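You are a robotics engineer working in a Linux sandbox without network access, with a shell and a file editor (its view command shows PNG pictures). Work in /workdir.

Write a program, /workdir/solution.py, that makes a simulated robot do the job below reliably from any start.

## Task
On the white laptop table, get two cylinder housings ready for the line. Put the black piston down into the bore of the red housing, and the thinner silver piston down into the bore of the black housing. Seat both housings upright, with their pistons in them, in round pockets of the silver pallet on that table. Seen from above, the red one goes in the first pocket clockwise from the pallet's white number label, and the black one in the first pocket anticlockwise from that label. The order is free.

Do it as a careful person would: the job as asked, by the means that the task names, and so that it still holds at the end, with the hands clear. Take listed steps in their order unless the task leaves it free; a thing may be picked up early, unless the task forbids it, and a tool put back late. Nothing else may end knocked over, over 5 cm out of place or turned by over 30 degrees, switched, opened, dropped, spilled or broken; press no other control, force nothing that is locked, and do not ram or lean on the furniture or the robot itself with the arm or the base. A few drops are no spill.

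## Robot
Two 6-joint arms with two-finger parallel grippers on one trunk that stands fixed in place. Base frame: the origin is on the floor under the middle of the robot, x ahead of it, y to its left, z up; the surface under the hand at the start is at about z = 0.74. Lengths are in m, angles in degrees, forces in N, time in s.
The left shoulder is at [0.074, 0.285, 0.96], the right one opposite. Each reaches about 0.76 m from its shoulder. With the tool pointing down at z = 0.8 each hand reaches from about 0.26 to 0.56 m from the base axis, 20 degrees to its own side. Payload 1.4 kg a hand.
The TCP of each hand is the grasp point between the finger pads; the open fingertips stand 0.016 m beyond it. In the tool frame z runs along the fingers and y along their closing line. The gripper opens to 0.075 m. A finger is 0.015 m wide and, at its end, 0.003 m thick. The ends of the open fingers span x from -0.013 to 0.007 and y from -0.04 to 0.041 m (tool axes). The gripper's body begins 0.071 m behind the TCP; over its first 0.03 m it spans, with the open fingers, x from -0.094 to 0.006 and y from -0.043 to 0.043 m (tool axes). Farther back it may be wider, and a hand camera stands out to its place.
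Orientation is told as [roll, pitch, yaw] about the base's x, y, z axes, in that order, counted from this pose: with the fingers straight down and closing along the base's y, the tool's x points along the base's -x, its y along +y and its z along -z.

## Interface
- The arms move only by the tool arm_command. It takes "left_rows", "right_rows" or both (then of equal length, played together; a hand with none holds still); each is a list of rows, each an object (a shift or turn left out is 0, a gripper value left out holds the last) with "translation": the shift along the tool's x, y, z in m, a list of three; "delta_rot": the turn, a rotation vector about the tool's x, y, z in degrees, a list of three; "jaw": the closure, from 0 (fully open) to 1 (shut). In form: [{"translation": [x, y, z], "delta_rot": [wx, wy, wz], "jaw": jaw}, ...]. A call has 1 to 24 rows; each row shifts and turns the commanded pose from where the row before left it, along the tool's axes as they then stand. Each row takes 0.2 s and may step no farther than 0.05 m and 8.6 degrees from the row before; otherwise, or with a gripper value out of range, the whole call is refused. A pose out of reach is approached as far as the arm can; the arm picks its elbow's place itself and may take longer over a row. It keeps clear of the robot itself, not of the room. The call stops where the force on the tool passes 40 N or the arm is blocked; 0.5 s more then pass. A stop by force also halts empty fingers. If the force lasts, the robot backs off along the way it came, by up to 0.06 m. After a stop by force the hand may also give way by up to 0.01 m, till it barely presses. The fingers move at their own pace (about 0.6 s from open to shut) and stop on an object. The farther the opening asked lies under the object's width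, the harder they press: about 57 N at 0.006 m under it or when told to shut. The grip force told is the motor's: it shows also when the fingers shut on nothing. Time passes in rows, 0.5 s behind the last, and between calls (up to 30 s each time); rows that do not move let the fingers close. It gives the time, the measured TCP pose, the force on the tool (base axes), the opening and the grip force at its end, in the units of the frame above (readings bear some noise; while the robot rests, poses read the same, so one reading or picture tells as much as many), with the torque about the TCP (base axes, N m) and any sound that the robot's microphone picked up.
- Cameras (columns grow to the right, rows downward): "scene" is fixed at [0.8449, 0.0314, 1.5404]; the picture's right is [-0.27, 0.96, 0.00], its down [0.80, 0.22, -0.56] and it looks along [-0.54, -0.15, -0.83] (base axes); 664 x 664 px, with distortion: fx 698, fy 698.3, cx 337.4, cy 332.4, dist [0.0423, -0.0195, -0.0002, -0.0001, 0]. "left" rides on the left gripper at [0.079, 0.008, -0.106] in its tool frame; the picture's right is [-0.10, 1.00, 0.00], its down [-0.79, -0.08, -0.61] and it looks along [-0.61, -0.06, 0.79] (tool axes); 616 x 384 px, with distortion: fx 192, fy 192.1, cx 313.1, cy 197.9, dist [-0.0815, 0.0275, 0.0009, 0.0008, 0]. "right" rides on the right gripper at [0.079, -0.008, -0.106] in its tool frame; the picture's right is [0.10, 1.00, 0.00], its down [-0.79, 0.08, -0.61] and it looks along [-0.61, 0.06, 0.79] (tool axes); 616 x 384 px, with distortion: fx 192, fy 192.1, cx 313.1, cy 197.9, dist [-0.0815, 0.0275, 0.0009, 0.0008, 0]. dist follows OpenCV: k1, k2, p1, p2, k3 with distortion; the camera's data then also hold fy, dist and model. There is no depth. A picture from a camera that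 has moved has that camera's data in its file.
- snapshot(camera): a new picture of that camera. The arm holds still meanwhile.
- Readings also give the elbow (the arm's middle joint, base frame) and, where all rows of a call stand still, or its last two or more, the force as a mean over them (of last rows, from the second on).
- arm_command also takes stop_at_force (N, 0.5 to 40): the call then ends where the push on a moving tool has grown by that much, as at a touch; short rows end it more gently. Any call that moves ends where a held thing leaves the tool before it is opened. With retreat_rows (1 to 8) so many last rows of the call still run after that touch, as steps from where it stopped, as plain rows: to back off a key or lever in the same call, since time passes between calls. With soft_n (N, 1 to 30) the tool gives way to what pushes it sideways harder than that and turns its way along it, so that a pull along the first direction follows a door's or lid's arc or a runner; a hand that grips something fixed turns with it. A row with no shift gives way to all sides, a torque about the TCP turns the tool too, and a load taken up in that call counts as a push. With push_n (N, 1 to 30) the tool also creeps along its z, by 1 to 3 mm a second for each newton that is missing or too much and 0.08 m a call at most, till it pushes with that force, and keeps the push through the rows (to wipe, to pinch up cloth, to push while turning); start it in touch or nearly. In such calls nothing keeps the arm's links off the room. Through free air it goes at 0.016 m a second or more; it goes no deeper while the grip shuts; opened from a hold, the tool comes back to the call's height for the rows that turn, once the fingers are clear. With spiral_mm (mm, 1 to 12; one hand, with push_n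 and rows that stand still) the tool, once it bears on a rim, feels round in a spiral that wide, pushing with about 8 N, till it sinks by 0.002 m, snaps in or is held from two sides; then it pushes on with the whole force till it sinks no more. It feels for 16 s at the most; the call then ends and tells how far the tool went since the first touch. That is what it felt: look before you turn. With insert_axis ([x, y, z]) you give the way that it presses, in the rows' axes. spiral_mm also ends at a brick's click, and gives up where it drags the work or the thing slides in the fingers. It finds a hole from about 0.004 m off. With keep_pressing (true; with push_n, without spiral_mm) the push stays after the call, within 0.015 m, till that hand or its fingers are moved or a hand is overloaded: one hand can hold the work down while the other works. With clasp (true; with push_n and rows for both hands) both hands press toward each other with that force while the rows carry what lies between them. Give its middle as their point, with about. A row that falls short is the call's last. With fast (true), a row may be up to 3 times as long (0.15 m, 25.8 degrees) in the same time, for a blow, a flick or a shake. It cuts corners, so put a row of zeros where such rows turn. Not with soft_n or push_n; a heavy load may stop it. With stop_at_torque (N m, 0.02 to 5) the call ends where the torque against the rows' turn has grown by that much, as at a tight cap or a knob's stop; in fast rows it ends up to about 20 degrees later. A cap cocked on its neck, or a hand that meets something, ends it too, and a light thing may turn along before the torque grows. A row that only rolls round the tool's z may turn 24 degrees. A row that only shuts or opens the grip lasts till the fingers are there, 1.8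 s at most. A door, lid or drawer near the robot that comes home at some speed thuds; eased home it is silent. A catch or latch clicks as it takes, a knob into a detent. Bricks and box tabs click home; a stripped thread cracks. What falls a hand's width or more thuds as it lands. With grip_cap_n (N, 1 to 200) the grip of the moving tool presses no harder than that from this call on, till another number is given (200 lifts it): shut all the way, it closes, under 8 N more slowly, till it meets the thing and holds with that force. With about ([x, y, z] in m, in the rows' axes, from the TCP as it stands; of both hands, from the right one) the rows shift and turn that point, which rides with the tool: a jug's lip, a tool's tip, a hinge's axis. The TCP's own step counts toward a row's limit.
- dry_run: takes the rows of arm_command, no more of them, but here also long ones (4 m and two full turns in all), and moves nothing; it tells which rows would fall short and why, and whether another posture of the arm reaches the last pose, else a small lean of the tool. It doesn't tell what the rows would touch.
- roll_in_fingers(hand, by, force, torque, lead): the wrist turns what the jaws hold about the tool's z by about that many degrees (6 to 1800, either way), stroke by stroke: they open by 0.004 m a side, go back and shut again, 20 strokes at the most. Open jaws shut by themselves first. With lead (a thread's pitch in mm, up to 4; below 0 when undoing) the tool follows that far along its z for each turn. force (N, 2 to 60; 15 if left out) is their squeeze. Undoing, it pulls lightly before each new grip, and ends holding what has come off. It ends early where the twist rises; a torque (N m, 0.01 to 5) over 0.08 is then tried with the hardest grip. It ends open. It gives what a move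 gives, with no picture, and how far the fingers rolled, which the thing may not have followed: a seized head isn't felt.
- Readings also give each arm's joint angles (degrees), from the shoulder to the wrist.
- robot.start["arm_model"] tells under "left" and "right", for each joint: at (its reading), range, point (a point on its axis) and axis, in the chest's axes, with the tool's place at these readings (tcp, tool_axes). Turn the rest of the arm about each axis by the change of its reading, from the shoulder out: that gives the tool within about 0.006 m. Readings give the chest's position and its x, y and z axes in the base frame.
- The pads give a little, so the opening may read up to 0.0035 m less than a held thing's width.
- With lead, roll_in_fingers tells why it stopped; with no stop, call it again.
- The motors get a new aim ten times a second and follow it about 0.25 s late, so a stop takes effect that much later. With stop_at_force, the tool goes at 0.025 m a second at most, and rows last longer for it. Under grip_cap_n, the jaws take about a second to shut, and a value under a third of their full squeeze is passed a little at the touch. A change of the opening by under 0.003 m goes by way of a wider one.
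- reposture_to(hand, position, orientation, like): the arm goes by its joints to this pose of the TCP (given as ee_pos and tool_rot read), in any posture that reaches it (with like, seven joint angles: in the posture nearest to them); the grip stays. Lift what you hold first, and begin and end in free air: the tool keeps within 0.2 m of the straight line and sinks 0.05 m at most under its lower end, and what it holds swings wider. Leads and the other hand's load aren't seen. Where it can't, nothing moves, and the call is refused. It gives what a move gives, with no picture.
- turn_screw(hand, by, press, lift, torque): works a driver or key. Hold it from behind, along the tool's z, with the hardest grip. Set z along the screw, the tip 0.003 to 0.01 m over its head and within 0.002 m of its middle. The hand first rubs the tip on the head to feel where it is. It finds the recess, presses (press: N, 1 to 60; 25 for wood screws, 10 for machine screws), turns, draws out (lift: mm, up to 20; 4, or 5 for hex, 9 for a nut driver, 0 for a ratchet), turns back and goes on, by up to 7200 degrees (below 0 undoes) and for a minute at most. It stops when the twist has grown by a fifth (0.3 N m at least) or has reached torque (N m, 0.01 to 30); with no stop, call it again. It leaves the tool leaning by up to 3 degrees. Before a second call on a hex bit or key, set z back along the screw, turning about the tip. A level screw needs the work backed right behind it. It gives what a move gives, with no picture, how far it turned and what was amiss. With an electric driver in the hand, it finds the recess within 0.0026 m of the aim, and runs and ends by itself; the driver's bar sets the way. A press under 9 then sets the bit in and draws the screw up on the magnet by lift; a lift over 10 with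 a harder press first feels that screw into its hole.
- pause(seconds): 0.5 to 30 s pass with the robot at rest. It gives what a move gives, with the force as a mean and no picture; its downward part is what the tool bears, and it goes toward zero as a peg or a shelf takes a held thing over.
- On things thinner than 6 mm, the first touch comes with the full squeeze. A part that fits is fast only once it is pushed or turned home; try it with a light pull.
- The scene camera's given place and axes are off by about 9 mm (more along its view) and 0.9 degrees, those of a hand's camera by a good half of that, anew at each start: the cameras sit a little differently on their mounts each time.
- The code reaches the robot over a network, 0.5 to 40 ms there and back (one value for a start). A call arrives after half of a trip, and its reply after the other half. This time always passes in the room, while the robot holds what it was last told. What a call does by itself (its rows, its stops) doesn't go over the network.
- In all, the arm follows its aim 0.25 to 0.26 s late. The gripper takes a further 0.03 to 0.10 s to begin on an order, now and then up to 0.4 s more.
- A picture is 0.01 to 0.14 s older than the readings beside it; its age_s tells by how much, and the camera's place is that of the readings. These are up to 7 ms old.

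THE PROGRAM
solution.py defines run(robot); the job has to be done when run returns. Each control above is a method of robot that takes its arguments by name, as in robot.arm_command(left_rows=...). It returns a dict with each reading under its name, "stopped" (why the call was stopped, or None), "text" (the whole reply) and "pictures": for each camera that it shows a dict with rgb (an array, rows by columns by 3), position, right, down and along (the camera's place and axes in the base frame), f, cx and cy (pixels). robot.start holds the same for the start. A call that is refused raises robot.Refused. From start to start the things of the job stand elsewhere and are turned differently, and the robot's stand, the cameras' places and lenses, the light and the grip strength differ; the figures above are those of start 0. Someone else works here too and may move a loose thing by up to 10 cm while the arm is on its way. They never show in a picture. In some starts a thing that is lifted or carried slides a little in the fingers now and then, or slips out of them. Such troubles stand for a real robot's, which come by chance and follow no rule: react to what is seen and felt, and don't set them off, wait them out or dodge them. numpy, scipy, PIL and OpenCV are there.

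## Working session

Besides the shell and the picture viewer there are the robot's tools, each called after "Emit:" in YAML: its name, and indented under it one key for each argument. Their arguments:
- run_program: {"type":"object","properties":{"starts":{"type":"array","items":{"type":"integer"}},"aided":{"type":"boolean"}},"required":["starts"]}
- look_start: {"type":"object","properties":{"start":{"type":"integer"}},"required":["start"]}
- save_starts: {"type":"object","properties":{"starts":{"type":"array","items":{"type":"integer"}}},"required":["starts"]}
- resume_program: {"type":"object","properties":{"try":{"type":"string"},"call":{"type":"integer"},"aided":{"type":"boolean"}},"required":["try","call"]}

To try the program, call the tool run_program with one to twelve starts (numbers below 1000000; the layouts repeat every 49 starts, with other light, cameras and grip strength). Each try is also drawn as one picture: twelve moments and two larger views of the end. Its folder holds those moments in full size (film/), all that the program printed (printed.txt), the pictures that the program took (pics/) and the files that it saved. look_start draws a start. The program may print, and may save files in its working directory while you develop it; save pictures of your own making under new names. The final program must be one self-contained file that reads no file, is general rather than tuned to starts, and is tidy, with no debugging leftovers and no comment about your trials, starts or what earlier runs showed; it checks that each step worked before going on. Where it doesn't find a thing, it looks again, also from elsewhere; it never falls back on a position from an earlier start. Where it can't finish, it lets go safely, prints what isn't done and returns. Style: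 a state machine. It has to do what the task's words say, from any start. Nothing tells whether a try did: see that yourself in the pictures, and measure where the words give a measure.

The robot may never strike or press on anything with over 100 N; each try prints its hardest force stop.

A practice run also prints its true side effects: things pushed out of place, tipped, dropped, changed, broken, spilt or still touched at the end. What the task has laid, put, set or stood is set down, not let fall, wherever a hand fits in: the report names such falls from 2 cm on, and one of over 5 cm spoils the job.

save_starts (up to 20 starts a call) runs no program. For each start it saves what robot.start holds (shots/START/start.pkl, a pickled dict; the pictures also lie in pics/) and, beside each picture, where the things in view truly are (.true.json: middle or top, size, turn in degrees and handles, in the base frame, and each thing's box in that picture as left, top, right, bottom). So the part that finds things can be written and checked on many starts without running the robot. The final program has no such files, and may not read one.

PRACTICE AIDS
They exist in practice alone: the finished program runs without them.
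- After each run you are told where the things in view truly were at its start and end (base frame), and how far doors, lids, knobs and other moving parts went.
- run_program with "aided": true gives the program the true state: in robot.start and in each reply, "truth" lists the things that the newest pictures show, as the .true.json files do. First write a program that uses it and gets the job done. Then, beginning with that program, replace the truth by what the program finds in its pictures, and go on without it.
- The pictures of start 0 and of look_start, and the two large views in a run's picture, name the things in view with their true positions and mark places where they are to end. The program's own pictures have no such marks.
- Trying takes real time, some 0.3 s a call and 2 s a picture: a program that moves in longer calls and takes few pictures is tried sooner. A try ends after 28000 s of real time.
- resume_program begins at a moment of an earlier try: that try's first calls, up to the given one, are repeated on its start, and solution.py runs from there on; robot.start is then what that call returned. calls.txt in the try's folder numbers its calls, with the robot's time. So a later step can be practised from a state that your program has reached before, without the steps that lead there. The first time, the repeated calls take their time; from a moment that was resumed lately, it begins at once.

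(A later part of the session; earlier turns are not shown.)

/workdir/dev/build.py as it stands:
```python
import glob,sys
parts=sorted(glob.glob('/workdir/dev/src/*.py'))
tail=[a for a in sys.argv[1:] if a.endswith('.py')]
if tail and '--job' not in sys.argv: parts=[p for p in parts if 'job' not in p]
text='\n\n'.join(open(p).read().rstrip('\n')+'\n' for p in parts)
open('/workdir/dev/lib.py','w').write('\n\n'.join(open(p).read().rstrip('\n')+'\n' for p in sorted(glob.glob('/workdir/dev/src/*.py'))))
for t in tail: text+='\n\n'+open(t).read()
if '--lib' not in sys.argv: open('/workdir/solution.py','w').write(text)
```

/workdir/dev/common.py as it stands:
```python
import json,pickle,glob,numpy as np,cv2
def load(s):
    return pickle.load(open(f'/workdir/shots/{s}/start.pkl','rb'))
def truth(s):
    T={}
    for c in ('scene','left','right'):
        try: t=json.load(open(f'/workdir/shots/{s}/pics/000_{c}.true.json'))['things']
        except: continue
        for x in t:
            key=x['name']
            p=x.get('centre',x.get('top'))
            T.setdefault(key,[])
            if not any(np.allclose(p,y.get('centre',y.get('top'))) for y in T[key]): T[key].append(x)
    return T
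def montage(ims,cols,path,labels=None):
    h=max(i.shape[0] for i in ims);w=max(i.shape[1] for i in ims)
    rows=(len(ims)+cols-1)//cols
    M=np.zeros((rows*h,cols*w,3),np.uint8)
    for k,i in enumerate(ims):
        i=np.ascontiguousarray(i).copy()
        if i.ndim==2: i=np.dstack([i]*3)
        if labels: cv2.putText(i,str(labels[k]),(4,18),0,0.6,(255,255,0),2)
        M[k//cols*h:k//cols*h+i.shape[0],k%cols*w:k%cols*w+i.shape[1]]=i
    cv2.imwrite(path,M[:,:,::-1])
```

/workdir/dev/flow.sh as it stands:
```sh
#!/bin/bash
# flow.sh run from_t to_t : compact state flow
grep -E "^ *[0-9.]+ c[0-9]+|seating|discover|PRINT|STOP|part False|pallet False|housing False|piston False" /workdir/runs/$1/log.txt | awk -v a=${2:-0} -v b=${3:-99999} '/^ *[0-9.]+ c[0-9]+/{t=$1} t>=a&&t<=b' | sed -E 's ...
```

Emit:
run_program:
  starts: [147,148,149,150,151,152,153,154,155,156,157,158]
  aided: true

```text
start 147: the program ran to its end; ended at 234 s after 137 calls; force stops 0; side effects: none; picture: runs/027_start147/film.png
truly, at the start (base frame, m): large piston middle [0.654, -0.234, 0.752], turned -20.0 degrees; housing red top [0.497, -0.279, 0.743], turned -120.0 degrees; small piston middle [0.449, -0.339, 0.752], turned -133.0 degrees; housing black top [0.462, -0.214, 0.743], turned -99.0 degrees; large-bore housing middle [0.497, -0.279, 0.752], turned -130.0 degrees; fourth pocket of pallet 04 top [0.367, -0.044, 0.777], turned -20.0 degrees; small-bore housing middle [0.462, -0.214, 0.752], turned -5.0 degrees; second pocket of pallet 04 top [0.405, 0.061, 0.777], turned -20.0 degrees; carrier pallet middle [0.354, 0.021, 0.76], turned -20.0 degrees; network plug tab middle [0.308, -0.285, 0.765], turned to -0.0 degrees (shut 0.0, open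 18.0); network plug middle [0.309, -0.285, 0.754], turned -137.0 degrees; network lead middle [0.479, -0.116, 0.745]; laptop middle [0.192, -0.448, 0.752], turned -137.0 degrees; laptop lid middle [0.323, -0.588, 0.869], turned to 125.1 degrees (shut 0.0, open 135.0); large-bore housing middle [0.481, -0.41, 0.752], turned 135.0 degrees
truly, at the end (base frame, m): large piston middle [0.367, -0.044, 0.792], turned 1.0 degrees; housing red top [0.367, -0.044, 0.78], turned -81.0 degrees; small piston middle [0.404, 0.061, 0.792], turned -85.0 degrees; housing black top [0.404, 0.061, 0.78], turned -65.0 degrees; large-bore housing middle [0.367, -0.044, 0.789], turned -91.0 degrees; fourth pocket of pallet 04 top [0.367, -0.044, 0.777], turned -20.0 degrees; small-bore housing middle [0.404, 0.061, 0.789], turned 29.0 degrees; second pocket of pallet 04 top [0.405, 0.061, 0.777], turned -20.0 degrees; laptop lid middle [0.323, -0.588, 0.869], turned to 125.1 degrees (shut 0.0, open 135.0); laptop middle [0.192, -0.448, 0.752], turned -137.0 degrees; network plug tab middle [0.308, -0.285, 0.765], turned to -0.0 degrees (shut 0.0, open 18.0); network plug middle [0.309, -0.285, 0.754], turned -137.0 degrees; large-bore housing middle [0.481, -0.41, 0.752], turned 135.0 degrees
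truly, parts that move: network plug tab turns from 0 (shut) to 18 (open) degrees: -0 at the start, -0 to -0 on the way, -0 at the end; laptop lid turns from 0 (shut) to 135 (open) degrees: 125.1 at the start, 125.1 to 125.1 on the way, 125.1 at the end; air pressure knob turns from 0 (shut) to 240 (open) degrees: 180 at the start, 180 to 180 on the way, 180 at the end
Done: both housings are in their pockets, each with its piston.

start 148: the program ran to its end; ended at 235 s after 141 calls; force stops 0; side effects: none; picture: runs/027_start148/film.png
truly, at the start (base frame, m): large piston middle [0.627, -0.066, 0.752], turned -148.0 degrees; housing red top [0.588, -0.229, 0.743], turned -25.0 degrees; small piston middle [0.471, -0.239, 0.752], turned -112.0 degrees; housing black top [0.425, -0.1, 0.752], turned 135.0 degrees; large-bore housing middle [0.588, -0.229, 0.752], turned -35.0 degrees; fourth pocket of pallet 04 top [0.393, 0.079, 0.777], turned 83.0 degrees; small-bore housing middle [0.429, -0.102, 0.761], turned -125.0 degrees; second pocket of pallet 04 top [0.283, 0.092, 0.777], turned 83.0 degrees; network plug tab middle [0.308, -0.215, 0.765], turned to -0.0 degrees (shut 0.0, open 18.0); network plug middle [0.309, -0.214, 0.754], turned -137.0 degrees; laptop middle [0.192, -0.378, 0.752], turned -137.0 degrees; laptop lid middle [0.323, -0.518, 0.869], turned to 125.1 degrees (shut 0.0, open 135.0); large-bore housing middle [0.481, -0.339, 0.752], turned 135.0 degrees; network lead middle [0.482, -0.05, 0.746]; carrier pallet middle [0.333, 0.052, 0.76], turned 83.0 degrees; emergency stop middle [0.537, 0.813, 0.87], slid to 0.0 (shut 0.0, open 0.007)
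truly, at the end (base frame, m): large piston middle [0.393, 0.078, 0.792], turned -125.0 degrees; housing red top [0.392, 0.079, 0.78], turned 15.0 degrees; small piston middle [0.283, 0.092, 0.792], turned -53.0 degrees; housing black top [0.283, 0.092, 0.78], turned -136.0 degrees; large-bore housing middle [0.392, 0.079, 0.789], turned 5.0 degrees; fourth pocket of pallet 04 top [0.393, 0.079, 0.777], turned 83.0 degrees; small-bore housing middle [0.283, 0.092, 0.789], turned -42.0 degrees; second pocket of pallet 04 top [0.283, 0.092, 0.777], turned 83.0 degrees; laptop lid middle [0.323, -0.518, 0.868], turned to 125.3 degrees (shut 0.0, open 135.0); laptop middle [0.192, -0.378, 0.752], turned -137.0 degrees; network plug tab middle [0.308, -0.215, 0.765], turned to -0.0 degrees (shut 0.0, open 18.0); network plug middle [0.309, -0.214, 0.754], turned -137.0 degrees; charging lead middle [0.334, -0.618, 0.745]; large-bore housing middle [0.481, -0.339, 0.752], turned 135.0 degrees
truly, parts that move: network plug tab turns from 0 (shut) to 18 (open) degrees: -0 at the start, -0 to -0 on the way, -0 at the end; laptop lid turns from 0 (shut) to 135 (open) degrees: 125.1 at the start, 125.1 to 125.3 on the way, 125.3 at the end; emergency stop slides from 0 (shut) to 7 (open) mm: 0 at the start, 0 to 0 on the way, 0 at the end; air shut-off valve turns from 0 (shut) to 90 (open) degrees: 90 at the start, 90 to 90 on the way, 90 at the end; main switch turns from 0 (shut) to 90 (open) degrees: 90 at the start, 90 to 90 on the way, 90 at the end; air pressure knob turns from 0 (shut) to 240 (open) degrees: 180 at the start, 180 to 180 on the way, 180 at the end
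Done: both housings are in their pockets, each with its piston.

start 149: the program ran to its end; ended at 219 s after 135 calls; force stops 0; side effects: none; picture: runs/027_start149/film.png
truly, at the start (base frame, m): large piston middle [0.548, -0.223, 0.752], turned -164.0 degrees; housing red top [0.595, -0.26, 0.743], turned -135.0 degrees; small piston middle [0.577, -0.308, 0.752], turned -83.0 degrees; housing black top [0.474, -0.179, 0.743], turned 41.0 degrees; large-bore housing middle [0.595, -0.26, 0.752], turned -145.0 degrees; fourth pocket of pallet 04 top [0.374, -0.008, 0.777], turned 136.0 degrees; small-bore housing middle [0.474, -0.179, 0.752], turned 135.0 degrees; second pocket of pallet 04 top [0.296, -0.088, 0.777], turned 136.0 degrees; carrier pallet middle [0.359, -0.072, 0.76], turned 136.0 degrees; network plug tab middle [0.344, -0.25, 0.765], turned to -0.0 degrees (shut 0.0, open 18.0); network plug middle [0.344, -0.25, 0.754], turned -137.0 degrees; laptop middle [0.228, -0.413, 0.752], turned -137.0 degrees; network lead middle [0.514, -0.081, 0.745]; laptop lid middle [0.358, -0.553, 0.869], turned to 125.1 degrees (shut 0.0, open 135.0); large-bore housing middle [0.516, -0.375, 0.752], turned 135.0 degrees
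truly, at the end (base frame, m): large piston middle [0.374, -0.01, 0.792], turned -127.0 degrees; housing red top [0.374, -0.009, 0.78], turned -97.0 degrees; small piston middle [0.296, -0.088, 0.792], turned -2.0 degrees; housing black top [0.296, -0.088, 0.78], turned 66.0 degrees; large-bore housing middle [0.374, -0.009, 0.789], turned -107.0 degrees; fourth pocket of pallet 04 top [0.374, -0.008, 0.777], turned 136.0 degrees; small-bore housing middle [0.296, -0.088, 0.789], turned 160.0 degrees; second pocket of pallet 04 top [0.296, -0.088, 0.777], turned 136.0 degrees; laptop lid middle [0.358, -0.553, 0.869], turned to 125.1 degrees (shut 0.0, open 135.0); laptop middle [0.228, -0.413, 0.752], turned -137.0 degrees; network plug tab middle [0.344, -0.25, 0.765], turned to -0.0 degrees (shut 0.0, open 18.0); network plug middle [0.344, -0.25, 0.754], turned -137.0 degrees
truly, parts that move: network plug tab turns from 0 (shut) to 18 (open) degrees: -0 at the start, -0 to -0 on the way, -0 at the end; laptop lid turns from 0 (shut) to 135 (open) degrees: 125.1 at the start, 125.1 to 125.1 on the way, 125.1 at the end; air pressure knob turns from 0 (shut) to 240 (open) degrees: 180 at the start, 180 to 180 on the way, 180 at the end
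Done: both housings are in their pockets, each with its piston.

start 150: the program ran to its end; ended at 266 s after 160 calls; force stops 0; side effects: none; picture: runs/027_start150/film.png
truly, at the start (base frame, m): large piston middle [0.722, -0.152, 0.752], turned -23.0 degrees; housing red top [0.643, -0.247, 0.743], turned -109.0 degrees; small piston middle [0.559, -0.354, 0.752], turned 132.0 degrees; housing black top [0.545, -0.301, 0.743], turned 37.0 degrees; large-bore housing middle [0.643, -0.247, 0.752], turned -119.0 degrees; fourth pocket of pallet 04 top [0.451, 0.04, 0.777], turned 78.0 degrees; small-bore housing middle [0.545, -0.301, 0.752], turned 131.0 degrees; second pocket of pallet 04 top [0.342, 0.063, 0.777], turned 78.0 degrees; carrier pallet middle [0.389, 0.018, 0.76], turned 78.0 degrees; network plug tab middle [0.344, -0.25, 0.765], turned to -0.0 degrees (shut 0.0, open 18.0); network plug middle [0.344, -0.25, 0.754], turned -137.0 degrees; laptop middle [0.228, -0.413, 0.752], turned -137.0 degrees; laptop lid middle [0.358, -0.553, 0.869], turned to 125.1 degrees (shut 0.0, open 135.0); network lead middle [0.514, -0.081, 0.745]; large-bore housing middle [0.516, -0.375, 0.752], turned 135.0 degrees
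truly, at the end (base frame, m): large piston middle [0.453, 0.04, 0.792], turned 5.0 degrees; housing red top [0.452, 0.04, 0.78], turned -80.0 degrees; small piston middle [0.344, 0.063, 0.792], turned -179.0 degrees; housing black top [0.344, 0.063, 0.78], turned 93.0 degrees; large-bore housing middle [0.452, 0.04, 0.789], turned -90.0 degrees; fourth pocket of pallet 04 top [0.453, 0.041, 0.777], turned 78.0 degrees; small-bore housing middle [0.344, 0.063, 0.789], turned -173.0 degrees; second pocket of pallet 04 top [0.344, 0.064, 0.777], turned 78.0 degrees; laptop lid middle [0.358, -0.553, 0.869], turned to 125.1 degrees (shut 0.0, open 135.0); laptop middle [0.228, -0.413, 0.752], turned -137.0 degrees; network plug tab middle [0.344, -0.25, 0.765], turned to -0.0 degrees (shut 0.0, open 18.0); network plug middle [0.344, -0.25, 0.754], turned -137.0 degrees
truly, parts that move: network plug tab turns from 0 (shut) to 18 (open) degrees: -0 at the start, -0 to -0 on the way, -0 at the end; laptop lid turns from 0 (shut) to 135 (open) degrees: 125.1 at the start, 125.1 to 125.1 on the way, 125.1 at the end; air pressure knob turns from 0 (shut) to 240 (open) degrees: 180 at the start, 180 to 180 on the way, 180 at the end
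Done: both housings are in their pockets, each with its piston.

start 151: the program ran to its end; ended at 256 s after 154 calls; force stops 0; side effects: none; picture: runs/027_start151/film.png
truly, at the start (base frame, m): large piston middle [0.709, -0.232, 0.752], turned 93.0 degrees; housing red top [0.677, -0.28, 0.743], turned 126.0 degrees; small piston middle [0.607, -0.32, 0.752], turned -165.0 degrees; housing black top [0.515, -0.298, 0.743], turned -94.0 degrees; large-bore housing middle [0.677, -0.28, 0.752], turned 116.0 degrees; fourth pocket of pallet 04 top [0.259, -0.065, 0.777], turned -122.0 degrees; small-bore housing middle [0.515, -0.298, 0.752], turned 0.0 degrees; second pocket of pallet 04 top [0.353, -0.124, 0.777], turned -122.0 degrees; carrier pallet middle [0.325, -0.066, 0.76], turned -122.0 degrees; network plug tab middle [0.379, -0.285, 0.765], turned to -0.0 degrees (shut 0.0, open 18.0); network plug middle [0.379, -0.285, 0.754], turned -137.0 degrees; laptop middle [0.263, -0.448, 0.752], turned -137.0 degrees; laptop lid middle [0.394, -0.588, 0.869], turned to 125.1 degrees (shut 0.0, open 135.0); large-bore housing middle [0.552, -0.41, 0.752], turned 135.0 degrees; network lead middle [0.549, -0.116, 0.745]; charging lead middle [0.405, -0.689, 0.745]
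truly, at the end (base frame, m): large piston middle [0.259, -0.065, 0.792], turned 177.0 degrees; housing red top [0.259, -0.066, 0.78], turned 176.0 degrees; small piston middle [0.353, -0.124, 0.792], turned -130.0 degrees; housing black top [0.353, -0.124, 0.78], turned -61.0 degrees; large-bore housing middle [0.259, -0.066, 0.789], turned 166.0 degrees; fourth pocket of pallet 04 top [0.259, -0.065, 0.777], turned -122.0 degrees; small-bore housing middle [0.353, -0.124, 0.789], turned 33.0 degrees; second pocket of pallet 04 top [0.353, -0.124, 0.777], turned -122.0 degrees; laptop lid middle [0.394, -0.588, 0.869], turned to 125.1 degrees (shut 0.0, open 135.0); laptop middle [0.263, -0.448, 0.752], turned -137.0 degrees; network plug tab middle [0.379, -0.285, 0.765], turned to -0.0 degrees (shut 0.0, open 18.0); network plug middle [0.379, -0.285, 0.754], turned -137.0 degrees
truly, parts that move: network plug tab turns from 0 (shut) to 18 (open) degrees: -0 at the start, -0 to -0 on the way, -0 at the end; laptop lid turns from 0 (shut) to 135 (open) degrees: 125.1 at the start, 125.1 to 125.1 on the way, 125.1 at the end; air pressure knob turns from 0 (shut) to 240 (open) degrees: 180 at the start, 180 to 180 on the way, 180 at the end
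Done: both housings are in their pockets, each with its piston.

start 152: the program ran to its end; ended at 616 s after 193 calls; force stops 0; side effects: none; picture: runs/027_start152/film.png
truly, at the start (base frame, m): large piston middle [0.684, -0.165, 0.752], turned -119.0 degrees; housing red top [0.556, -0.327, 0.743], turned -42.0 degrees; small piston middle [0.484, -0.46, 0.752], turned 76.0 degrees; housing black top [0.487, -0.14, 0.753], turned 62.0 degrees; large-bore housing middle [0.556, -0.327, 0.752], turned -52.0 degrees; fourth pocket of pallet 04 top [0.293, -0.052, 0.777], turned -136.0 degrees; small-bore housing middle [0.485, -0.141, 0.762], turned 153.0 degrees; second pocket of pallet 04 top [0.37, -0.131, 0.777], turned -136.0 degrees; network plug tab middle [0.379, -0.285, 0.765], turned to -0.0 degrees (shut 0.0, open 18.0); network plug middle [0.379, -0.285, 0.754], turned -137.0 degrees; carrier pallet middle [0.356, -0.068, 0.76], turned -136.0 degrees; laptop middle [0.263, -0.448, 0.752], turned -137.0 degrees; laptop lid middle [0.394, -0.588, 0.869], turned to 125.2 degrees (shut 0.0, open 135.0); large-bore housing middle [0.552, -0.41, 0.752], turned 135.0 degrees; network lead middle [0.549, -0.12, 0.746]
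truly, at the end (base frame, m): large piston middle [0.292, -0.053, 0.792], turned -27.0 degrees; housing red top [0.293, -0.052, 0.78], turned 20.0 degrees; small piston middle [0.484, -0.46, 0.752], turned 76.0 degrees; housing black top [0.371, -0.13, 0.78], turned 32.0 degrees; large-bore housing middle [0.293, -0.052, 0.789], turned 10.0 degrees; fourth pocket of pallet 04 top [0.293, -0.052, 0.777], turned -136.0 degrees; small-bore housing middle [0.371, -0.13, 0.789], turned 126.0 degrees; second pocket of pallet 04 top [0.371, -0.131, 0.777], turned -136.0 degrees; laptop lid middle [0.394, -0.589, 0.868], turned to 125.3 degrees (shut 0.0, open 135.0); laptop middle [0.263, -0.448, 0.752], turned -137.0 degrees; network plug tab middle [0.379, -0.285, 0.765], turned to -0.0 degrees (shut 0.0, open 18.0); network plug middle [0.379, -0.285, 0.754], turned -137.0 degrees
truly, parts that move: network plug tab turns from 0 (shut) to 18 (open) degrees: -0 at the start, -0 to -0 on the way, -0 at the end; laptop lid turns from 0 (shut) to 135 (open) degrees: 125.2 at the start, 125.2 to 125.3 on the way, 125.3 at the end; air pressure knob turns from 0 (shut) to 240 (open) degrees: 180 at the start, 180 to 180 on the way, 180 at the end
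Not done: the silver piston is not in its place.

start 153: the program ran to its end; ended at 251 s after 146 calls; force stops 0; side effects: none; picture: runs/027_start153/film.png
truly, at the start (base frame, m): large piston middle [0.668, -0.173, 0.752], turned -17.0 degrees; housing red top [0.477, -0.277, 0.743], turned -56.0 degrees; small piston middle [0.434, -0.378, 0.752], turned -90.0 degrees; housing black top [0.399, -0.31, 0.743], turned -76.0 degrees; large-bore housing middle [0.477, -0.277, 0.752], turned -66.0 degrees; fourth pocket of pallet 04 top [0.471, -0.009, 0.777], turned 28.0 degrees; small-bore housing middle [0.399, -0.31, 0.752], turned 18.0 degrees; second pocket of pallet 04 top [0.419, 0.089, 0.777], turned 28.0 degrees; laptop lid middle [0.323, -0.588, 0.869], turned to 125.1 degrees (shut 0.0, open 135.0); carrier pallet middle [0.415, 0.025, 0.76], turned 28.0 degrees; large-bore housing middle [0.481, -0.41, 0.752], turned 135.0 degrees; network plug tab middle [0.308, -0.285, 0.765], turned to -0.0 degrees (shut 0.0, open 18.0); network plug middle [0.309, -0.285, 0.754], turned -137.0 degrees; laptop middle [0.192, -0.448, 0.752], turned -137.0 degrees; network lead middle [0.479, -0.116, 0.745]; paper sheet middle [0.721, -0.371, 0.74]
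truly, at the end (base frame, m): large piston middle [0.471, -0.01, 0.792], turned -1.0 degrees; housing red top [0.471, -0.009, 0.78], turned -23.0 degrees; small piston middle [0.419, 0.088, 0.792], turned -29.0 degrees; housing black top [0.419, 0.089, 0.78], turned -26.0 degrees; large-bore housing middle [0.471, -0.009, 0.789], turned -33.0 degrees; fourth pocket of pallet 04 top [0.471, -0.009, 0.777], turned 28.0 degrees; small-bore housing middle [0.419, 0.089, 0.789], turned 68.0 degrees; second pocket of pallet 04 top [0.419, 0.089, 0.777], turned 28.0 degrees; laptop lid middle [0.323, -0.588, 0.869], turned to 125.1 degrees (shut 0.0, open 135.0); laptop middle [0.192, -0.448, 0.752], turned -137.0 degrees; network plug tab middle [0.308, -0.285, 0.765], turned to -0.0 degrees (shut 0.0, open 18.0); network plug middle [0.309, -0.285, 0.754], turned -137.0 degrees; large-bore housing middle [0.481, -0.41, 0.752], turned 135.0 degrees
truly, parts that move: laptop lid turns from 0 (shut) to 135 (open) degrees: 125.1 at the start, 125.1 to 125.1 on the way, 125.1 at the end; network plug tab turns from 0 (shut) to 18 (open) degrees: -0 at the start, -0 to -0 on the way, -0 at the end; air pressure knob turns from 0 (shut) to 240 (open) degrees: 180 at the start, 180 to 180 on the way, 180 at the end
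Done: both housings are in their pockets, each with its piston.

start 154: the program ran to its end; ended at 330 s after 177 calls; force stops 0; side effects: none; picture: runs/027_start154/film.png
truly, at the start (base frame, m): large piston middle [0.643, -0.154, 0.752], turned -27.0 degrees; housing red top [0.706, -0.18, 0.743], turned -29.0 degrees; small piston middle [0.511, -0.275, 0.752], turned 59.0 degrees; housing black top [0.57, -0.255, 0.743], turned -171.0 degrees; large-bore housing middle [0.706, -0.18, 0.752], turned -39.0 degrees; fourth pocket of pallet 04 top [0.486, 0.01, 0.777], turned -6.0 degrees; small-bore housing middle [0.57, -0.255, 0.752], turned -77.0 degrees; second pocket of pallet 04 top [0.497, 0.12, 0.777], turned -6.0 degrees; laptop lid middle [0.394, -0.518, 0.869], turned to 125.1 degrees (shut 0.0, open 135.0); carrier pallet middle [0.457, 0.069, 0.76], turned -6.0 degrees; network plug tab middle [0.379, -0.215, 0.765], turned to -0.0 degrees (shut 0.0, open 18.0); network plug middle [0.379, -0.214, 0.754], turned -137.0 degrees; laptop middle [0.263, -0.378, 0.752], turned -137.0 degrees; large-bore housing middle [0.552, -0.339, 0.752], turned 135.0 degrees; network lead middle [0.549, -0.046, 0.745]; paper sheet middle [0.792, -0.3, 0.74]
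truly, at the end (base frame, m): large piston middle [0.494, 0.015, 0.792], turned -2.0 degrees; housing red top [0.494, 0.016, 0.78], turned -1.0 degrees; small piston middle [0.501, 0.126, 0.792], turned 117.0 degrees; housing black top [0.501, 0.126, 0.78], turned -96.0 degrees; large-bore housing middle [0.494, 0.016, 0.789], turned -11.0 degrees; fourth pocket of pallet 04 top [0.495, 0.016, 0.777], turned -4.0 degrees; small-bore housing middle [0.501, 0.126, 0.789], turned -2.0 degrees; second pocket of pallet 04 top [0.502, 0.127, 0.777], turned -4.0 degrees; laptop lid middle [0.394, -0.518, 0.869], turned to 125.1 degrees (shut 0.0, open 135.0); laptop middle [0.263, -0.378, 0.752], turned -137.0 degrees; network plug tab middle [0.379, -0.215, 0.765], turned to -0.0 degrees (shut 0.0, open 18.0); network plug middle [0.379, -0.214, 0.754], turned -137.0 degrees
truly, parts that move: laptop lid turns from 0 (shut) to 135 (open) degrees: 125.1 at the start, 125.1 to 125.1 on the way, 125.1 at the end; network plug tab turns from 0 (shut) to 18 (open) degrees: -0 at the start, -0 to -0 on the way, -0 at the end; air pressure knob turns from 0 (shut) to 240 (open) degrees: 180 at the start, 180 to 180 on the way, 180 at the end
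Done: both housings are in their pockets, each with its piston.

start 155: the program ran to its end; ended at 236 s after 129 calls; force stops 0; side effects: none; picture: runs/027_start155/film.png
truly, at the start (base frame, m): large piston middle [0.714, -0.096, 0.752], turned -177.0 degrees; housing red top [0.58, -0.279, 0.743], turned -59.0 degrees; small piston middle [0.524, -0.438, 0.752], turned 98.0 degrees; housing black top [0.444, -0.175, 0.743], turned -90.0 degrees; large-bore housing middle [0.58, -0.279, 0.752], turned -69.0 degrees; fourth pocket of pallet 04 top [0.426, -0.037, 0.777], turned 12.0 degrees; small-bore housing middle [0.444, -0.175, 0.752], turned 4.0 degrees; second pocket of pallet 04 top [0.402, 0.072, 0.777], turned 12.0 degrees; network plug tab middle [0.344, -0.25, 0.765], turned to -0.0 degrees (shut 0.0, open 18.0); network plug middle [0.344, -0.25, 0.754], turned -137.0 degrees; carrier pallet middle [0.381, 0.011, 0.76], turned 12.0 degrees; laptop middle [0.228, -0.413, 0.752], turned -137.0 degrees; network lead middle [0.514, -0.081, 0.745]; large-bore housing middle [0.516, -0.375, 0.752], turned 135.0 degrees; laptop lid middle [0.358, -0.553, 0.869], turned to 125.1 degrees (shut 0.0, open 135.0)
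truly, at the end (base frame, m): large piston middle [0.425, -0.037, 0.792], turned -160.0 degrees; housing red top [0.426, -0.037, 0.78], turned -25.0 degrees; small piston middle [0.524, -0.438, 0.752], turned 98.0 degrees; housing black top [0.403, 0.071, 0.78], turned -25.0 degrees; large-bore housing middle [0.426, -0.037, 0.789], turned -35.0 degrees; fourth pocket of pallet 04 top [0.426, -0.037, 0.777], turned 12.0 degrees; small-bore housing middle [0.403, 0.071, 0.789], turned 69.0 degrees; second pocket of pallet 04 top [0.402, 0.072, 0.777], turned 12.0 degrees; laptop lid middle [0.358, -0.553, 0.869], turned to 125.1 degrees (shut 0.0, open 135.0); laptop middle [0.228, -0.413, 0.752], turned -137.0 degrees; network plug tab middle [0.344, -0.25, 0.765], turned to -0.0 degrees (shut 0.0, open 18.0); network plug middle [0.344, -0.25, 0.754], turned -137.0 degrees; large-bore housing middle [0.516, -0.375, 0.752], turned 135.0 degrees
truly, parts that move: network plug tab turns from 0 (shut) to 18 (open) degrees: -0 at the start, -0 to -0 on the way, -0 at the end; laptop lid turns from 0 (shut) to 135 (open) degrees: 125.1 at the start, 125.1 to 125.1 on the way, 125.1 at the end; air pressure knob turns from 0 (shut) to 240 (open) degrees: 180 at the start, 180 to 180 on the way, 180 at the end
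approach: no clear way
approach: no clear way
approach: no clear way
approach: no clear way
approach: no clear way
approach: no clear way
approach: no clear way
approach: no clear way
approach: no clear way
Not done: the silver piston is not in its place.

start 156: the program ran to its end; ended at 274 s after 150 calls; force stops 0; side effects: none; picture: runs/027_start156/film.png
truly, at the start (base frame, m): large piston middle [0.61, -0.204, 0.752], turned 57.0 degrees; housing red top [0.588, -0.293, 0.743], turned 112.0 degrees; small piston middle [0.51, -0.245, 0.752], turned -127.0 degrees; housing black top [0.357, -0.058, 0.743], turned -12.0 degrees; large-bore housing middle [0.588, -0.293, 0.752], turned 102.0 degrees; fourth pocket of pallet 04 top [0.293, 0.047, 0.777], turned 138.0 degrees; small-bore housing middle [0.357, -0.058, 0.752], turned 82.0 degrees; second pocket of pallet 04 top [0.219, -0.035, 0.777], turned 138.0 degrees; carrier pallet middle [0.281, -0.018, 0.76], turned 138.0 degrees; network plug tab middle [0.344, -0.25, 0.765], turned to -0.0 degrees (shut 0.0, open 18.0); network plug middle [0.344, -0.25, 0.754], turned -137.0 degrees; laptop lid middle [0.358, -0.553, 0.869], turned to 125.1 degrees (shut 0.0, open 135.0); large-bore housing middle [0.516, -0.375, 0.752], turned 135.0 degrees; laptop middle [0.228, -0.413, 0.752], turned -137.0 degrees; network lead middle [0.514, -0.081, 0.745]; paper sheet middle [0.757, -0.335, 0.74]
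truly, at the end (base frame, m): large piston middle [0.293, 0.047, 0.792], turned 102.0 degrees; housing red top [0.293, 0.046, 0.78], turned 149.0 degrees; small piston middle [0.218, -0.036, 0.792], turned -21.0 degrees; housing black top [0.218, -0.036, 0.78], turned 34.0 degrees; large-bore housing middle [0.293, 0.046, 0.789], turned 139.0 degrees; fourth pocket of pallet 04 top [0.293, 0.047, 0.777], turned 138.0 degrees; small-bore housing middle [0.218, -0.036, 0.789], turned 128.0 degrees; second pocket of pallet 04 top [0.219, -0.035, 0.777], turned 138.0 degrees; laptop lid middle [0.358, -0.553, 0.869], turned to 125.1 degrees (shut 0.0, open 135.0); laptop middle [0.228, -0.413, 0.752], turned -137.0 degrees; network plug tab middle [0.344, -0.25, 0.765], turned to -0.0 degrees (shut 0.0, open 18.0); network plug middle [0.344, -0.25, 0.754], turned -137.0 degrees
truly, parts that move: network plug tab turns from 0 (shut) to 18 (open) degrees: -0 at the start, -0 to -0 on the way, -0 at the end; laptop lid turns from 0 (shut) to 135 (open) degrees: 125.1 at the start, 125.1 to 125.1 on the way, 125.1 at the end; air pressure knob turns from 0 (shut) to 240 (open) degrees: 180 at the start, 180 to 180 on the way, 180 at the end
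Done: both housings are in their pockets, each with its piston.

start 157: the program ran to its end; ended at 241 s after 142 calls; force stops 0; side effects: none; picture: runs/027_start157/film.png
truly, at the start (base frame, m): large piston middle [0.679, -0.218, 0.752], turned 138.0 degrees; housing red top [0.503, -0.272, 0.743], turned 166.0 degrees; small piston middle [0.547, -0.246, 0.752], turned -133.0 degrees; housing black top [0.474, -0.144, 0.743], turned 92.0 degrees; large-bore housing middle [0.503, -0.272, 0.752], turned 156.0 degrees; fourth pocket of pallet 04 top [0.35, 0.072, 0.777], turned -156.0 degrees; small-bore housing middle [0.474, -0.144, 0.752], turned -174.0 degrees; second pocket of pallet 04 top [0.396, -0.029, 0.777], turned -156.0 degrees; carrier pallet middle [0.404, 0.035, 0.76], turned -156.0 degrees; network plug tab middle [0.344, -0.25, 0.765], turned to -0.0 degrees (shut 0.0, open 18.0); network plug middle [0.344, -0.25, 0.754], turned -137.0 degrees; laptop middle [0.228, -0.413, 0.752], turned -137.0 degrees; laptop lid middle [0.358, -0.553, 0.869], turned to 125.1 degrees (shut 0.0, open 135.0); network lead middle [0.514, -0.081, 0.745]; large-bore housing middle [0.516, -0.375, 0.752], turned 135.0 degrees
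truly, at the end (base frame, m): large piston middle [0.349, 0.071, 0.792], turned 157.0 degrees; housing red top [0.349, 0.071, 0.78], turned -145.0 degrees; small piston middle [0.395, -0.03, 0.792], turned -103.0 degrees; housing black top [0.396, -0.03, 0.78], turned 149.0 degrees; large-bore housing middle [0.349, 0.071, 0.789], turned -155.0 degrees; fourth pocket of pallet 04 top [0.35, 0.071, 0.777], turned -155.0 degrees; small-bore housing middle [0.396, -0.03, 0.789], turned -117.0 degrees; second pocket of pallet 04 top [0.396, -0.029, 0.777], turned -155.0 degrees; laptop lid middle [0.358, -0.553, 0.869], turned to 125.1 degrees (shut 0.0, open 135.0); laptop middle [0.228, -0.413, 0.752], turned -137.0 degrees; network plug tab middle [0.344, -0.25, 0.765], turned to -0.0 degrees (shut 0.0, open 18.0); network plug middle [0.344, -0.25, 0.754], turned -137.0 degrees; large-bore housing middle [0.516, -0.375, 0.752], turned 135.0 degrees
truly, parts that move: network plug tab turns from 0 (shut) to 18 (open) degrees: -0 at the start, -0 to -0 on the way, -0 at the end; laptop lid turns from 0 (shut) to 135 (open) degrees: 125.1 at the start, 125.1 to 125.1 on the way, 125.1 at the end; air pressure knob turns from 0 (shut) to 240 (open) degrees: 180 at the start, 180 to 180 on the way, 180 at the end
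Done: both housings are in their pockets, each with its piston.

start 158: the program ran to its end; ended at 241 s after 143 calls; force stops 0; side effects: none; picture: runs/027_start158/film.png
truly, at the start (base frame, m): large piston middle [0.731, -0.168, 0.752], turned -147.0 degrees; housing red top [0.664, -0.234, 0.743], turned -119.0 degrees; small piston middle [0.52, -0.233, 0.752], turned -57.0 degrees; housing black top [0.53, -0.076, 0.743], turned 1.0 degrees; large-bore housing middle [0.664, -0.234, 0.752], turned -129.0 degrees; fourth pocket of pallet 04 top [0.435, 0.167, 0.777], turned 173.0 degrees; small-bore housing middle [0.53, -0.076, 0.752], turned 95.0 degrees; second pocket of pallet 04 top [0.422, 0.057, 0.777], turned 173.0 degrees; network plug tab middle [0.379, -0.215, 0.765], turned to -0.0 degrees (shut 0.0, open 18.0); network plug middle [0.379, -0.214, 0.754], turned -137.0 degrees; carrier pallet middle [0.462, 0.107, 0.76], turned 173.0 degrees; laptop middle [0.263, -0.378, 0.752], turned -137.0 degrees; network lead middle [0.549, -0.046, 0.745]; large-bore housing middle [0.552, -0.339, 0.752], turned 135.0 degrees; laptop lid middle [0.394, -0.518, 0.869], turned to 125.1 degrees (shut 0.0, open 135.0)
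truly, at the end (base frame, m): large piston middle [0.437, 0.17, 0.792], turned -130.0 degrees; housing red top [0.438, 0.17, 0.78], turned -85.0 degrees; small piston middle [0.423, 0.061, 0.792], turned -34.0 degrees; housing black top [0.423, 0.061, 0.78], turned 69.0 degrees; large-bore housing middle [0.438, 0.17, 0.789], turned -95.0 degrees; fourth pocket of pallet 04 top [0.438, 0.171, 0.777], turned 172.0 degrees; small-bore housing middle [0.423, 0.061, 0.789], turned 163.0 degrees; second pocket of pallet 04 top [0.422, 0.061, 0.777], turned 172.0 degrees; laptop lid middle [0.394, -0.518, 0.869], turned to 125.1 degrees (shut 0.0, open 135.0); laptop middle [0.263, -0.378, 0.752], turned -137.0 degrees; network plug tab middle [0.379, -0.215, 0.765], turned to -0.0 degrees (shut 0.0, open 18.0); network plug middle [0.379, -0.214, 0.754], turned -137.0 degrees
truly, parts that move: network plug tab turns from 0 (shut) to 18 (open) degrees: -0 at the start, -0 to -0 on the way, -0 at the end; laptop lid turns from 0 (shut) to 135 (open) degrees: 125.1 at the start, 125.1 to 125.1 on the way, 125.1 at the end; air pressure knob turns from 0 (shut) to 240 (open) degrees: 180 at the start, 180 to 180 on the way, 180 at the end
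Done: both housings are in their pockets, each with its piston.
```

```bash
cd /workdir/dev; ./flow.sh 027_start155 170; grep -n "silver piston" ../runs/027_start155/log.txt | head -12;  awk '/silver piston r/{f=1} f' ../runs/027_start155/log.txt | sed -E 's/ +/ /g' | cut -c1-170 | head -50; echo; ./flow.sh 027_start152 170
```

```text
170 choose sp r|170 approach sp r|PRINT approach: no clear way|170 recover sp r|177 choose sp r|177 approach sp r|PRINT approach: no clear way|177 give_up sp r|177 choose sp r|177 approach bp r|193 grip bp r|196 lift bp r|199 carry bp r|203 align bp r|210 land bp r|211 slide bp r|219 inspect bp r|seating 0.52 TRUE [0. 0. 12.] t0|222 choose bp r|222 inspect bh r|seating 0.56 TRUE [1. -1. 12.] t0|225 choose bh r|225 finish None r|PRINT Not done: the sp is not in its place.|
12:      search silver piston floor 0.740 merit 0.71 sup 0.52 [ 542.8 -447.7  739.5] 1
13:      search silver piston floor 0.781 merit 0.59 sup 0.38 [332.3   1.7 789.4] 104
14:    discover silver piston True [ 543.2 -447.5  740. ] 0
125: 130.0 c70 approach silver piston r w56.1 q[37. 37. 86. 33. -3.  1.] cpu51
128: 130.0 c70 recover silver piston r w56.1 q[37. 37. 86. 33. -3.  1.] cpu51
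131: 137.2 c73 choose silver piston r w56.1 q[37. 37. 86. 33. -3.  1.] cpu51
132: 137.2 c73 approach silver piston r w56.1 q[37. 37. 86. 33. -3.  1.] cpu54
135: 137.2 c73 recover silver piston r w56.1 q[37. 37. 86. 33. -3.  1.] cpu54
138: 142.9 c76 choose silver piston r w56.1 q[37. 36. 84. 36. -3.  1.] cpu54
139: 142.9 c76 approach silver piston r w56.1 q[37. 36. 84. 36. -3.  1.] cpu57
142: 142.9 c76 recover silver piston r w56.1 q[37. 36. 84. 36. -3.  1.] cpu57
145: 148.0 c79 choose silver piston r w56.1 q[37. 36. 84. 36. -3.  1.] cpu57
 130.0 c70 approach silver piston r w56.1 q[37. 37. 86. 33. -3. 1.] cpu51
 grasp cost 5.2 lean 35 skew -16 far [ 6.2 30.1 51.5] at [ 543.2 -447.5 740. ] tilt 0
 PRINT approach: no clear way
 130.0 c70 recover silver piston r w56.1 q[37. 37. 86. 33. -3. 1.] cpu51
 anchored None
 anchored None
 137.2 c73 choose silver piston r w56.1 q[37. 37. 86. 33. -3. 1.] cpu51
 137.2 c73 approach silver piston r w56.1 q[37. 37. 86. 33. -3. 1.] cpu54
 grasp cost 5.2 lean 35 skew -16 far [ 6.2 30.1 51.5] at [ 543.2 -447.5 740. ] tilt 0
 PRINT approach: no clear way
 137.2 c73 recover silver piston r w56.1 q[37. 37. 86. 33. -3. 1.] cpu54
 anchored None
 anchored None
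 142.9 c76 choose silver piston r w56.1 q[37. 36. 84. 36. -3. 1.] cpu54
 142.9 c76 approach silver piston r w56.1 q[37. 36. 84. 36. -3. 1.] cpu57
 grasp cost 5.2 lean 35 skew -16 far [ 6.2 30.1 51.5] at [ 543.2 -447.5 740. ] tilt 0
 PRINT approach: no clear way
 142.9 c76 recover silver piston r w56.1 q[37. 36. 84. 36. -3. 1.] cpu57
 anchored None
 anchored None
 148.0 c79 choose silver piston r w56.1 q[37. 36. 84. 36. -3. 1.] cpu57
 148.0 c79 approach silver piston r w56.1 q[37. 36. 84. 36. -3. 1.] cpu60
 grasp cost 5.2 lean 35 skew -16 far [ 6.2 30.1 51.5] at [ 543.2 -447.5 740. ] tilt 0
 PRINT approach: no clear way
 148.0 c79 recover silver piston r w56.1 q[37. 36. 84. 36. -3. 1.] cpu60
 anchored None
 anchored None
 153.4 c82 choose silver piston r w56.1 q[37. 36. 84. 36. -3. 1.] cpu61
 153.4 c82 approach silver piston r w56.1 q[37. 36. 84. 36. -3. 1.] cpu64
 grasp cost 5.2 lean 35 skew -16 far [ 6.2 30.1 51.5] at [ 543.2 -447.5 740. ] tilt 0
 PRINT approach: no clear way
 153.4 c82 recover silver piston r w56.1 q[37. 36. 84. 36. -3. 1.] cpu64
 anchored None
 anchored None
 159.1 c85 choose silver piston r w56.1 q[37. 36. 84. 36. -3. 1.] cpu64
 159.1 c85 approach silver piston r w56.1 q[37. 36. 84. 36. -3. 1.] cpu68
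 grasp cost 5.2 lean 35 skew -16 far [ 6.2 30.1 51.5] at [ 543.2 -447.5 740. ] tilt 0
 PRINT approach: no clear way
 159.1 c85 recover silver piston r w56.1 q[37. 36. 84. 36. -3. 1.] cpu68
 anchored None
 anchored None
 165.1 c88 choose silver piston r w56.1 q[37. 36. 84. 36. -3. 1.] cpu68
 165.1 c88 approach silver piston r w56.1 q[37. 36. 84. 36. -3. 1.] cpu71
 grasp cost 5.2 lean 35 skew -16 far [ 6.2 30.1 51.5] at [ 543.2 -447.5 740. ] tilt 0
 PRINT approach: no clear way
 165.1 c88 recover silver piston r w56.1 q[37. 36. 84. 36. -3. 1.] cpu71
 anchored None
 anchored None
 170.8 c91 choose silver piston r w56.1 q[37. 36. 84. 36. -3. 1.] cpu71
 170.8 c91 approach silver piston r w56.1 q[37. 36. 84. 36. -3. 1.] cpu75

185 choose sp l|185 examine sp l|217 choose sp l|217 approach sp l|243 examine sp l|254 search sp l|disc no|260 search sp l|disc no|275 search sp l|disc no|299 search sp l|disc no|309 search sp l|disc no|318 search sp l|disc no|326 search sp l|disc no|338 search sp l|disc no|338 search sp l|disc no|353 search sp l|disc no|353 search sp l|disc no|370 search sp l|disc no|386 search sp l|disc no|411 search sp l|disc no|422 search sp l|disc no|433 search sp l|disc no|441 search sp l|disc no|453 search sp l|disc no|453 search sp l|disc no|468 search sp l|disc no|468 search sp l|disc no|485 search sp l|disc no|500 search sp l|disc no|524 give_up sp l|524 choose sp l|547 approach bp r|part False |562 examine bp r|part False |564 search bp r|disc True [659.1 -200.2 740. ] 0|564 choose bp r|564 approach bp r|578 grip bp r|581 lift bp r|583 carry bp r|589 align bp r|591 land bp r|593 slide bp r|601 inspect bp r|seating 0.61 TRUE [0. 0. 12.] t0|604 choose bp r|604 inspect bh r|seating 0.46 TRUE [0. 1. 12.] t0|607 choose bh r|607 finish None r|PRINT Not done: the sp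 is not in its place.|
```

```bash
cd /workdir/dev; python build.py --lib; cat pl.py; cat viz.py | head -60; sed -n 1,14p ../runs/027_start155/log.txt | cut -c1-150; sed -n 100,126p ../runs/027_start155/log.txt | cut -c1-150
```

```text
from d4 import *
class Fake:
    Refused=Exception
    def __init__(s,k): s.start=load(k)
def world_of(s):
    cam,cell,pal=C[s];T=truth(s);W=World();W.cell=shifted(room(T),.74*Z) if 'laptop lid' in T else cell
    if 'carrier pallet' in T: t=T['carrier pallet'][0];W.pallet=frame([*t['centre'][:2],.781],turn(t['yaw']*DEG*Z))
    else: W.pallet=levelled(pal,.781)
    v=View(load(s)['pictures']['scene'],cam)
    for p,t in true_parts(T).items():
        ax=Z
        if t['tilt']>8:
            f=search_part(v,p,np.array(t['centre']),.03,TABLE_Z,lambda p:True);ax=f.pose[:3,2]
        W.parts[p]=p.resting(t['centre'],ax,TABLE_Z)
    return W
def plan_all(s):
    W=world_of(s);R=Fake(s);arms=[Arm(R,'right'),Arm(R,'left')];o=f'{s:2d}';t0=time.time()
    base=arms[s==38].base;order=sorted((RED_HOUSING,BLACK_HOUSING),key=lambda p:-length((W.seat(p)[:3,3]-base)[:2]))+[BLACK_PISTON,SILVER_PISTON]
    for p in order:
        for A in (arms[::-1] if s==38 else arms):
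            P=Planner(A,W);g=P.grasp(p)
            if g: break
        o+=f" |{p.colour[0]}{p.kind[0]}{'L' if A.side=='left' else ''} "
        if not g: o+='NONE'
        else:
            pose=W.parts[p];T=g.tool(p,pose);H=squared_up(p,inverse(T)@pose);sl=P.slide(p,H);q=solve_joints(A.base,T)/DEG
            sk=np.arcsin(T[:3,1]@pose[:3,2])/DEG
            o+=f"c{g.cost:.1f} l{lean_of(H[:3,2])/DEG:.0f}"+(f" y{q[4]:.0f},{q[5]:.0f}" if abs(q[4])+abs(q[5])>30 else '')+(f" sk{sk:.0f}" if abs(sk)>3 else '')+(' b' if g.bite<.004 else '')
            if sl and sl.cost<DETOUR_COST+1: o+=(f" t{sl.tilt/DEG:.0f}" if round(sl.tilt/DEG) not in(8,20) else '')+(f" s{(sl.spin-sl.plane)/DEG:.0f}" if abs(sl.spin-sl.plane)>.1 else '')
            else: d=P.set_down(p,H);o+=f" DOWN t{tilt_of(d.pose)/DEG:.0f}"
        W.parts[p]=W.seat(p)
    print(o,f'{time.time()-t0:.0f}s',flush=True)
if __name__=='__main__':
    for s in (range(int(sys.argv[1]),49,2) if len(sys.argv)==2 else map(int,sys.argv[2:])): plan_all(s)
from lib import *
from common import montage,load,truth
import pickle
np.set_printoptions(precision=2,suppress=True,linewidth=200)
def show(view,items,size=300,pad=8,gain=None,box=None):
    U=[];W=[]
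    for shape,pose in items:
        e=shape.outline(carry(inverse(pose),view.eye));P,uv,n=in_picture(view,e,pose)
        off,st=nearest_steps(view.light@shape.channel,uv,n,e[:,9],1.5)
        U.append(uv);W.append(np.where(view.shows(uv),st**2/(st**2+shape.faint**2)/(1+(off/.375)**2),-1))
    uv=np.vstack(U);w=np.concatenate(W)
    c=(uv.min(0)+uv.max(0))/2;h=(uv.max(0)-uv.min(0)).max()/2+pad
    if box: c,h=np.array(box[:2]),box[2]
    z=size/(2*h);lo=c-h
    im=cv2.warpAffine(view.rgb,np.float32([[z,0,-lo[0]*z],[0,z,-lo[1]*z]]),(size,size),flags=cv2.INTER_CUBIC).clip(0,255)
    im=(255*(im/255)**.6 if gain is None else np.clip(150+(im/(np.median(im.reshape(-1,3),0)+1)-1)*150*gain,0,255)).astype(np.uint8)
    for a,k in zip(uv,w): cv2.circle(im,tuple(((a-lo)*z*8).clip(-1e5,1e5).astype(int)),8,(0,255,0) if k>.3 else (255,0,0) if k>=0 else (0,0,255),-1,cv2.LINE_AA,3)
    return im

def view_of(e):
    v=View.__new__(View);vars(v).update(e['view']);v.rgb=e['rgb'].astype(np.float32);v.light=(v.rgb/255)**GAMMA;v.smoothed=functools.cache(lambda c:cv2.GaussianBlur(v.rgb@np.float32(c),(0,0),.8));return v
def log(run): return pickle.load(open(f'/workdir/runs/{run}/log.pkl','rb'))
NAMED={str(p):p for p in PARTS}
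def looks(run): return [e for e in log(run) if e['k']=='look']
def tr(e,name,k=0):
    t=[t for t in e['truth'] if t['name']==name]
    return t[k] if len(t)>k else None
def restore(e):
    A=Arm.__new__(Arm);A.side=e['kind']
    if 'read' in e: A.read=e['read'];A.width=e['width'];A.mount=e['mount'];A.offsets=e['offsets'].copy();A.doubt=e['doubt'].copy();A.shoulder=e['shoulder']
    W=World();W.cell=e['cell'];W.pallet=e['pallet'];W.parts={NAMED[k]:v for k,v in e['parts'].items()};W.placed={NAMED[k] for k in e['placed']}
    return A,W,view_of(e)
def true_part(e,part):
    ts=e['truth'] or []
    name={'black housing':'small-bore housing','black piston':'large piston','silver piston':'small piston'}.get(str(part),'large-bore housing')
    c=[t for t in ts if t['name']==name]
    if name=='large-bore housing':
        r=tr(e,'housing red')
        if r is None: return None if part==RED_HOUSING or len(c)!=1 else c[0]
        near=[t for t in c if length(np.subtract(t['centre'],r['top']))<.02]
        c=near if part==RED_HOUSING else [t for t in c if t not in near]
    return c[0] if c else None
   0.0 c0 survey None r w75.3 q[ 12.   8. 106.  65.   0.  12.] cpu1
    look 0 scene
    search_pallet 0.79 [394.6  -2.3 783.5] 13
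      search red housing floor 0.740 merit 1.05 sup 0.82 [ 596.9 -288.7  739.5] 1
    discover red housing True [ 597.  -288.6  740. ] 0
      search black housing floor 0.740 merit 1.06 sup 0.75 [ 459.8 -187.3  742.7] 1
    discover black housing True [ 459.7 -187.3  740. ] 0
      search silver housing floor 0.740 merit 1.08 sup 0.75 [ 534.4 -385.6  735.5] 1
    discover silver housing True [ 534.8 -385.2  740. ] 0
      search black piston floor 0.740 merit 0.99 sup 0.61 [ 728.7 -104.3  739.6] 4
    discover black piston True [ 729.3 -103.8  740. ] 0
      search silver piston floor 0.740 merit 0.71 sup 0.52 [ 542.8 -447.7  739.5] 1
      search silver piston floor 0.781 merit 0.59 sup 0.38 [332.3   1.7 789.4] 104
    discover silver piston True [ 543.2 -447.5  740. ] 0
 118.0 c59 align red housing r w39.2 q[35. 42. 81. 45. -3.  0.] cpu44
    look 15 right
    hold [ 3.3  0.2 24.2] lean 18.2 change [-0.3  0.1  0.3] -0.2  est [-4.3 -3.2 42.4] t8 TRUE [-6. -6. 42.] t10
    correct sup 0.65 ev 135 dev [-2.9 -0.3  0.6] offs [-0.3  0.4  0.1  2.5  3.2 -0.1 16.5 -5. ]
    pallet True moved [-2.4  0.2  0.3]
    look 16 right
    hold [ 3.1  0.2 24.4] lean 18.2 change [-0.2  0.   0.2] -0.0  est [-3.7 -1.6 27.4] t7 TRUE [-5. -3. 31.] t9
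    correct sup 0.67 ev 134 dev [ 0.6  0.  -0.1] offs [-0.2  0.3  0.2  2.5  3.2 -0.1 16.6 -5. ]
    pallet True moved [-0.4  0.4  0.1]
    before nudge [-5.4  0.4 15.6]
    finger height 7.4
 119.7 c62 land red housing r w39.2 q[36. 42. 83. 41. -3.  0.] cpu46
    slide cost 1.3 tilt 8 off [-5.4  0.4 15.6] droop [ 0.  -0.3 -0.1  0.  -0.1 -0. ]
    pressed to [-8.5  0.5  2. ] [2.3, -0.1, 3.5]
 121.8 c63 slide red housing r w39.2 q[36. 43. 84. 40. -3.  0.] cpu46
    pressed to [ 2.8 -0.5  0.9] [-7.5, -6.2, 0.5]
    pressed to [ 3.9 -0.8 -1.8] [4.4, 3.4, 0.0]
 128.6 c68 inspect red housing r w56.1 q[36. 35. 91. 33. -3.  0.] cpu46
    look 17 right
    correct sup 0.65 ev 130 dev [0.6 0.1 0. ] offs [-0.1  0.3  0.1  2.5  3.2  0.2 17.2 -5.7]
    pallet True moved [ 2.1 -0.1 -0.3]
      fit red housing x7 merit 1.05 sup 0.84 seen 1.00 ev 56 z 776.0 tilt 0.6
    seating 0.53 TRUE [ 1.  1. 12.] t0
    housing True [-0.1  0.3 -0.2] tilt 0.2
 130.0 c70 choose red housing r w56.1 q[37. 37. 86. 33. -3.  1.] cpu48
 130.0 c70 approach silver piston r w56.1 q[37. 37. 86. 33. -3.  1.] cpu51
    grasp cost 5.2 lean 35 skew -16 far [ 6.2 30.1 51.5] at [ 543.2 -447.5  740. ] tilt 0
```

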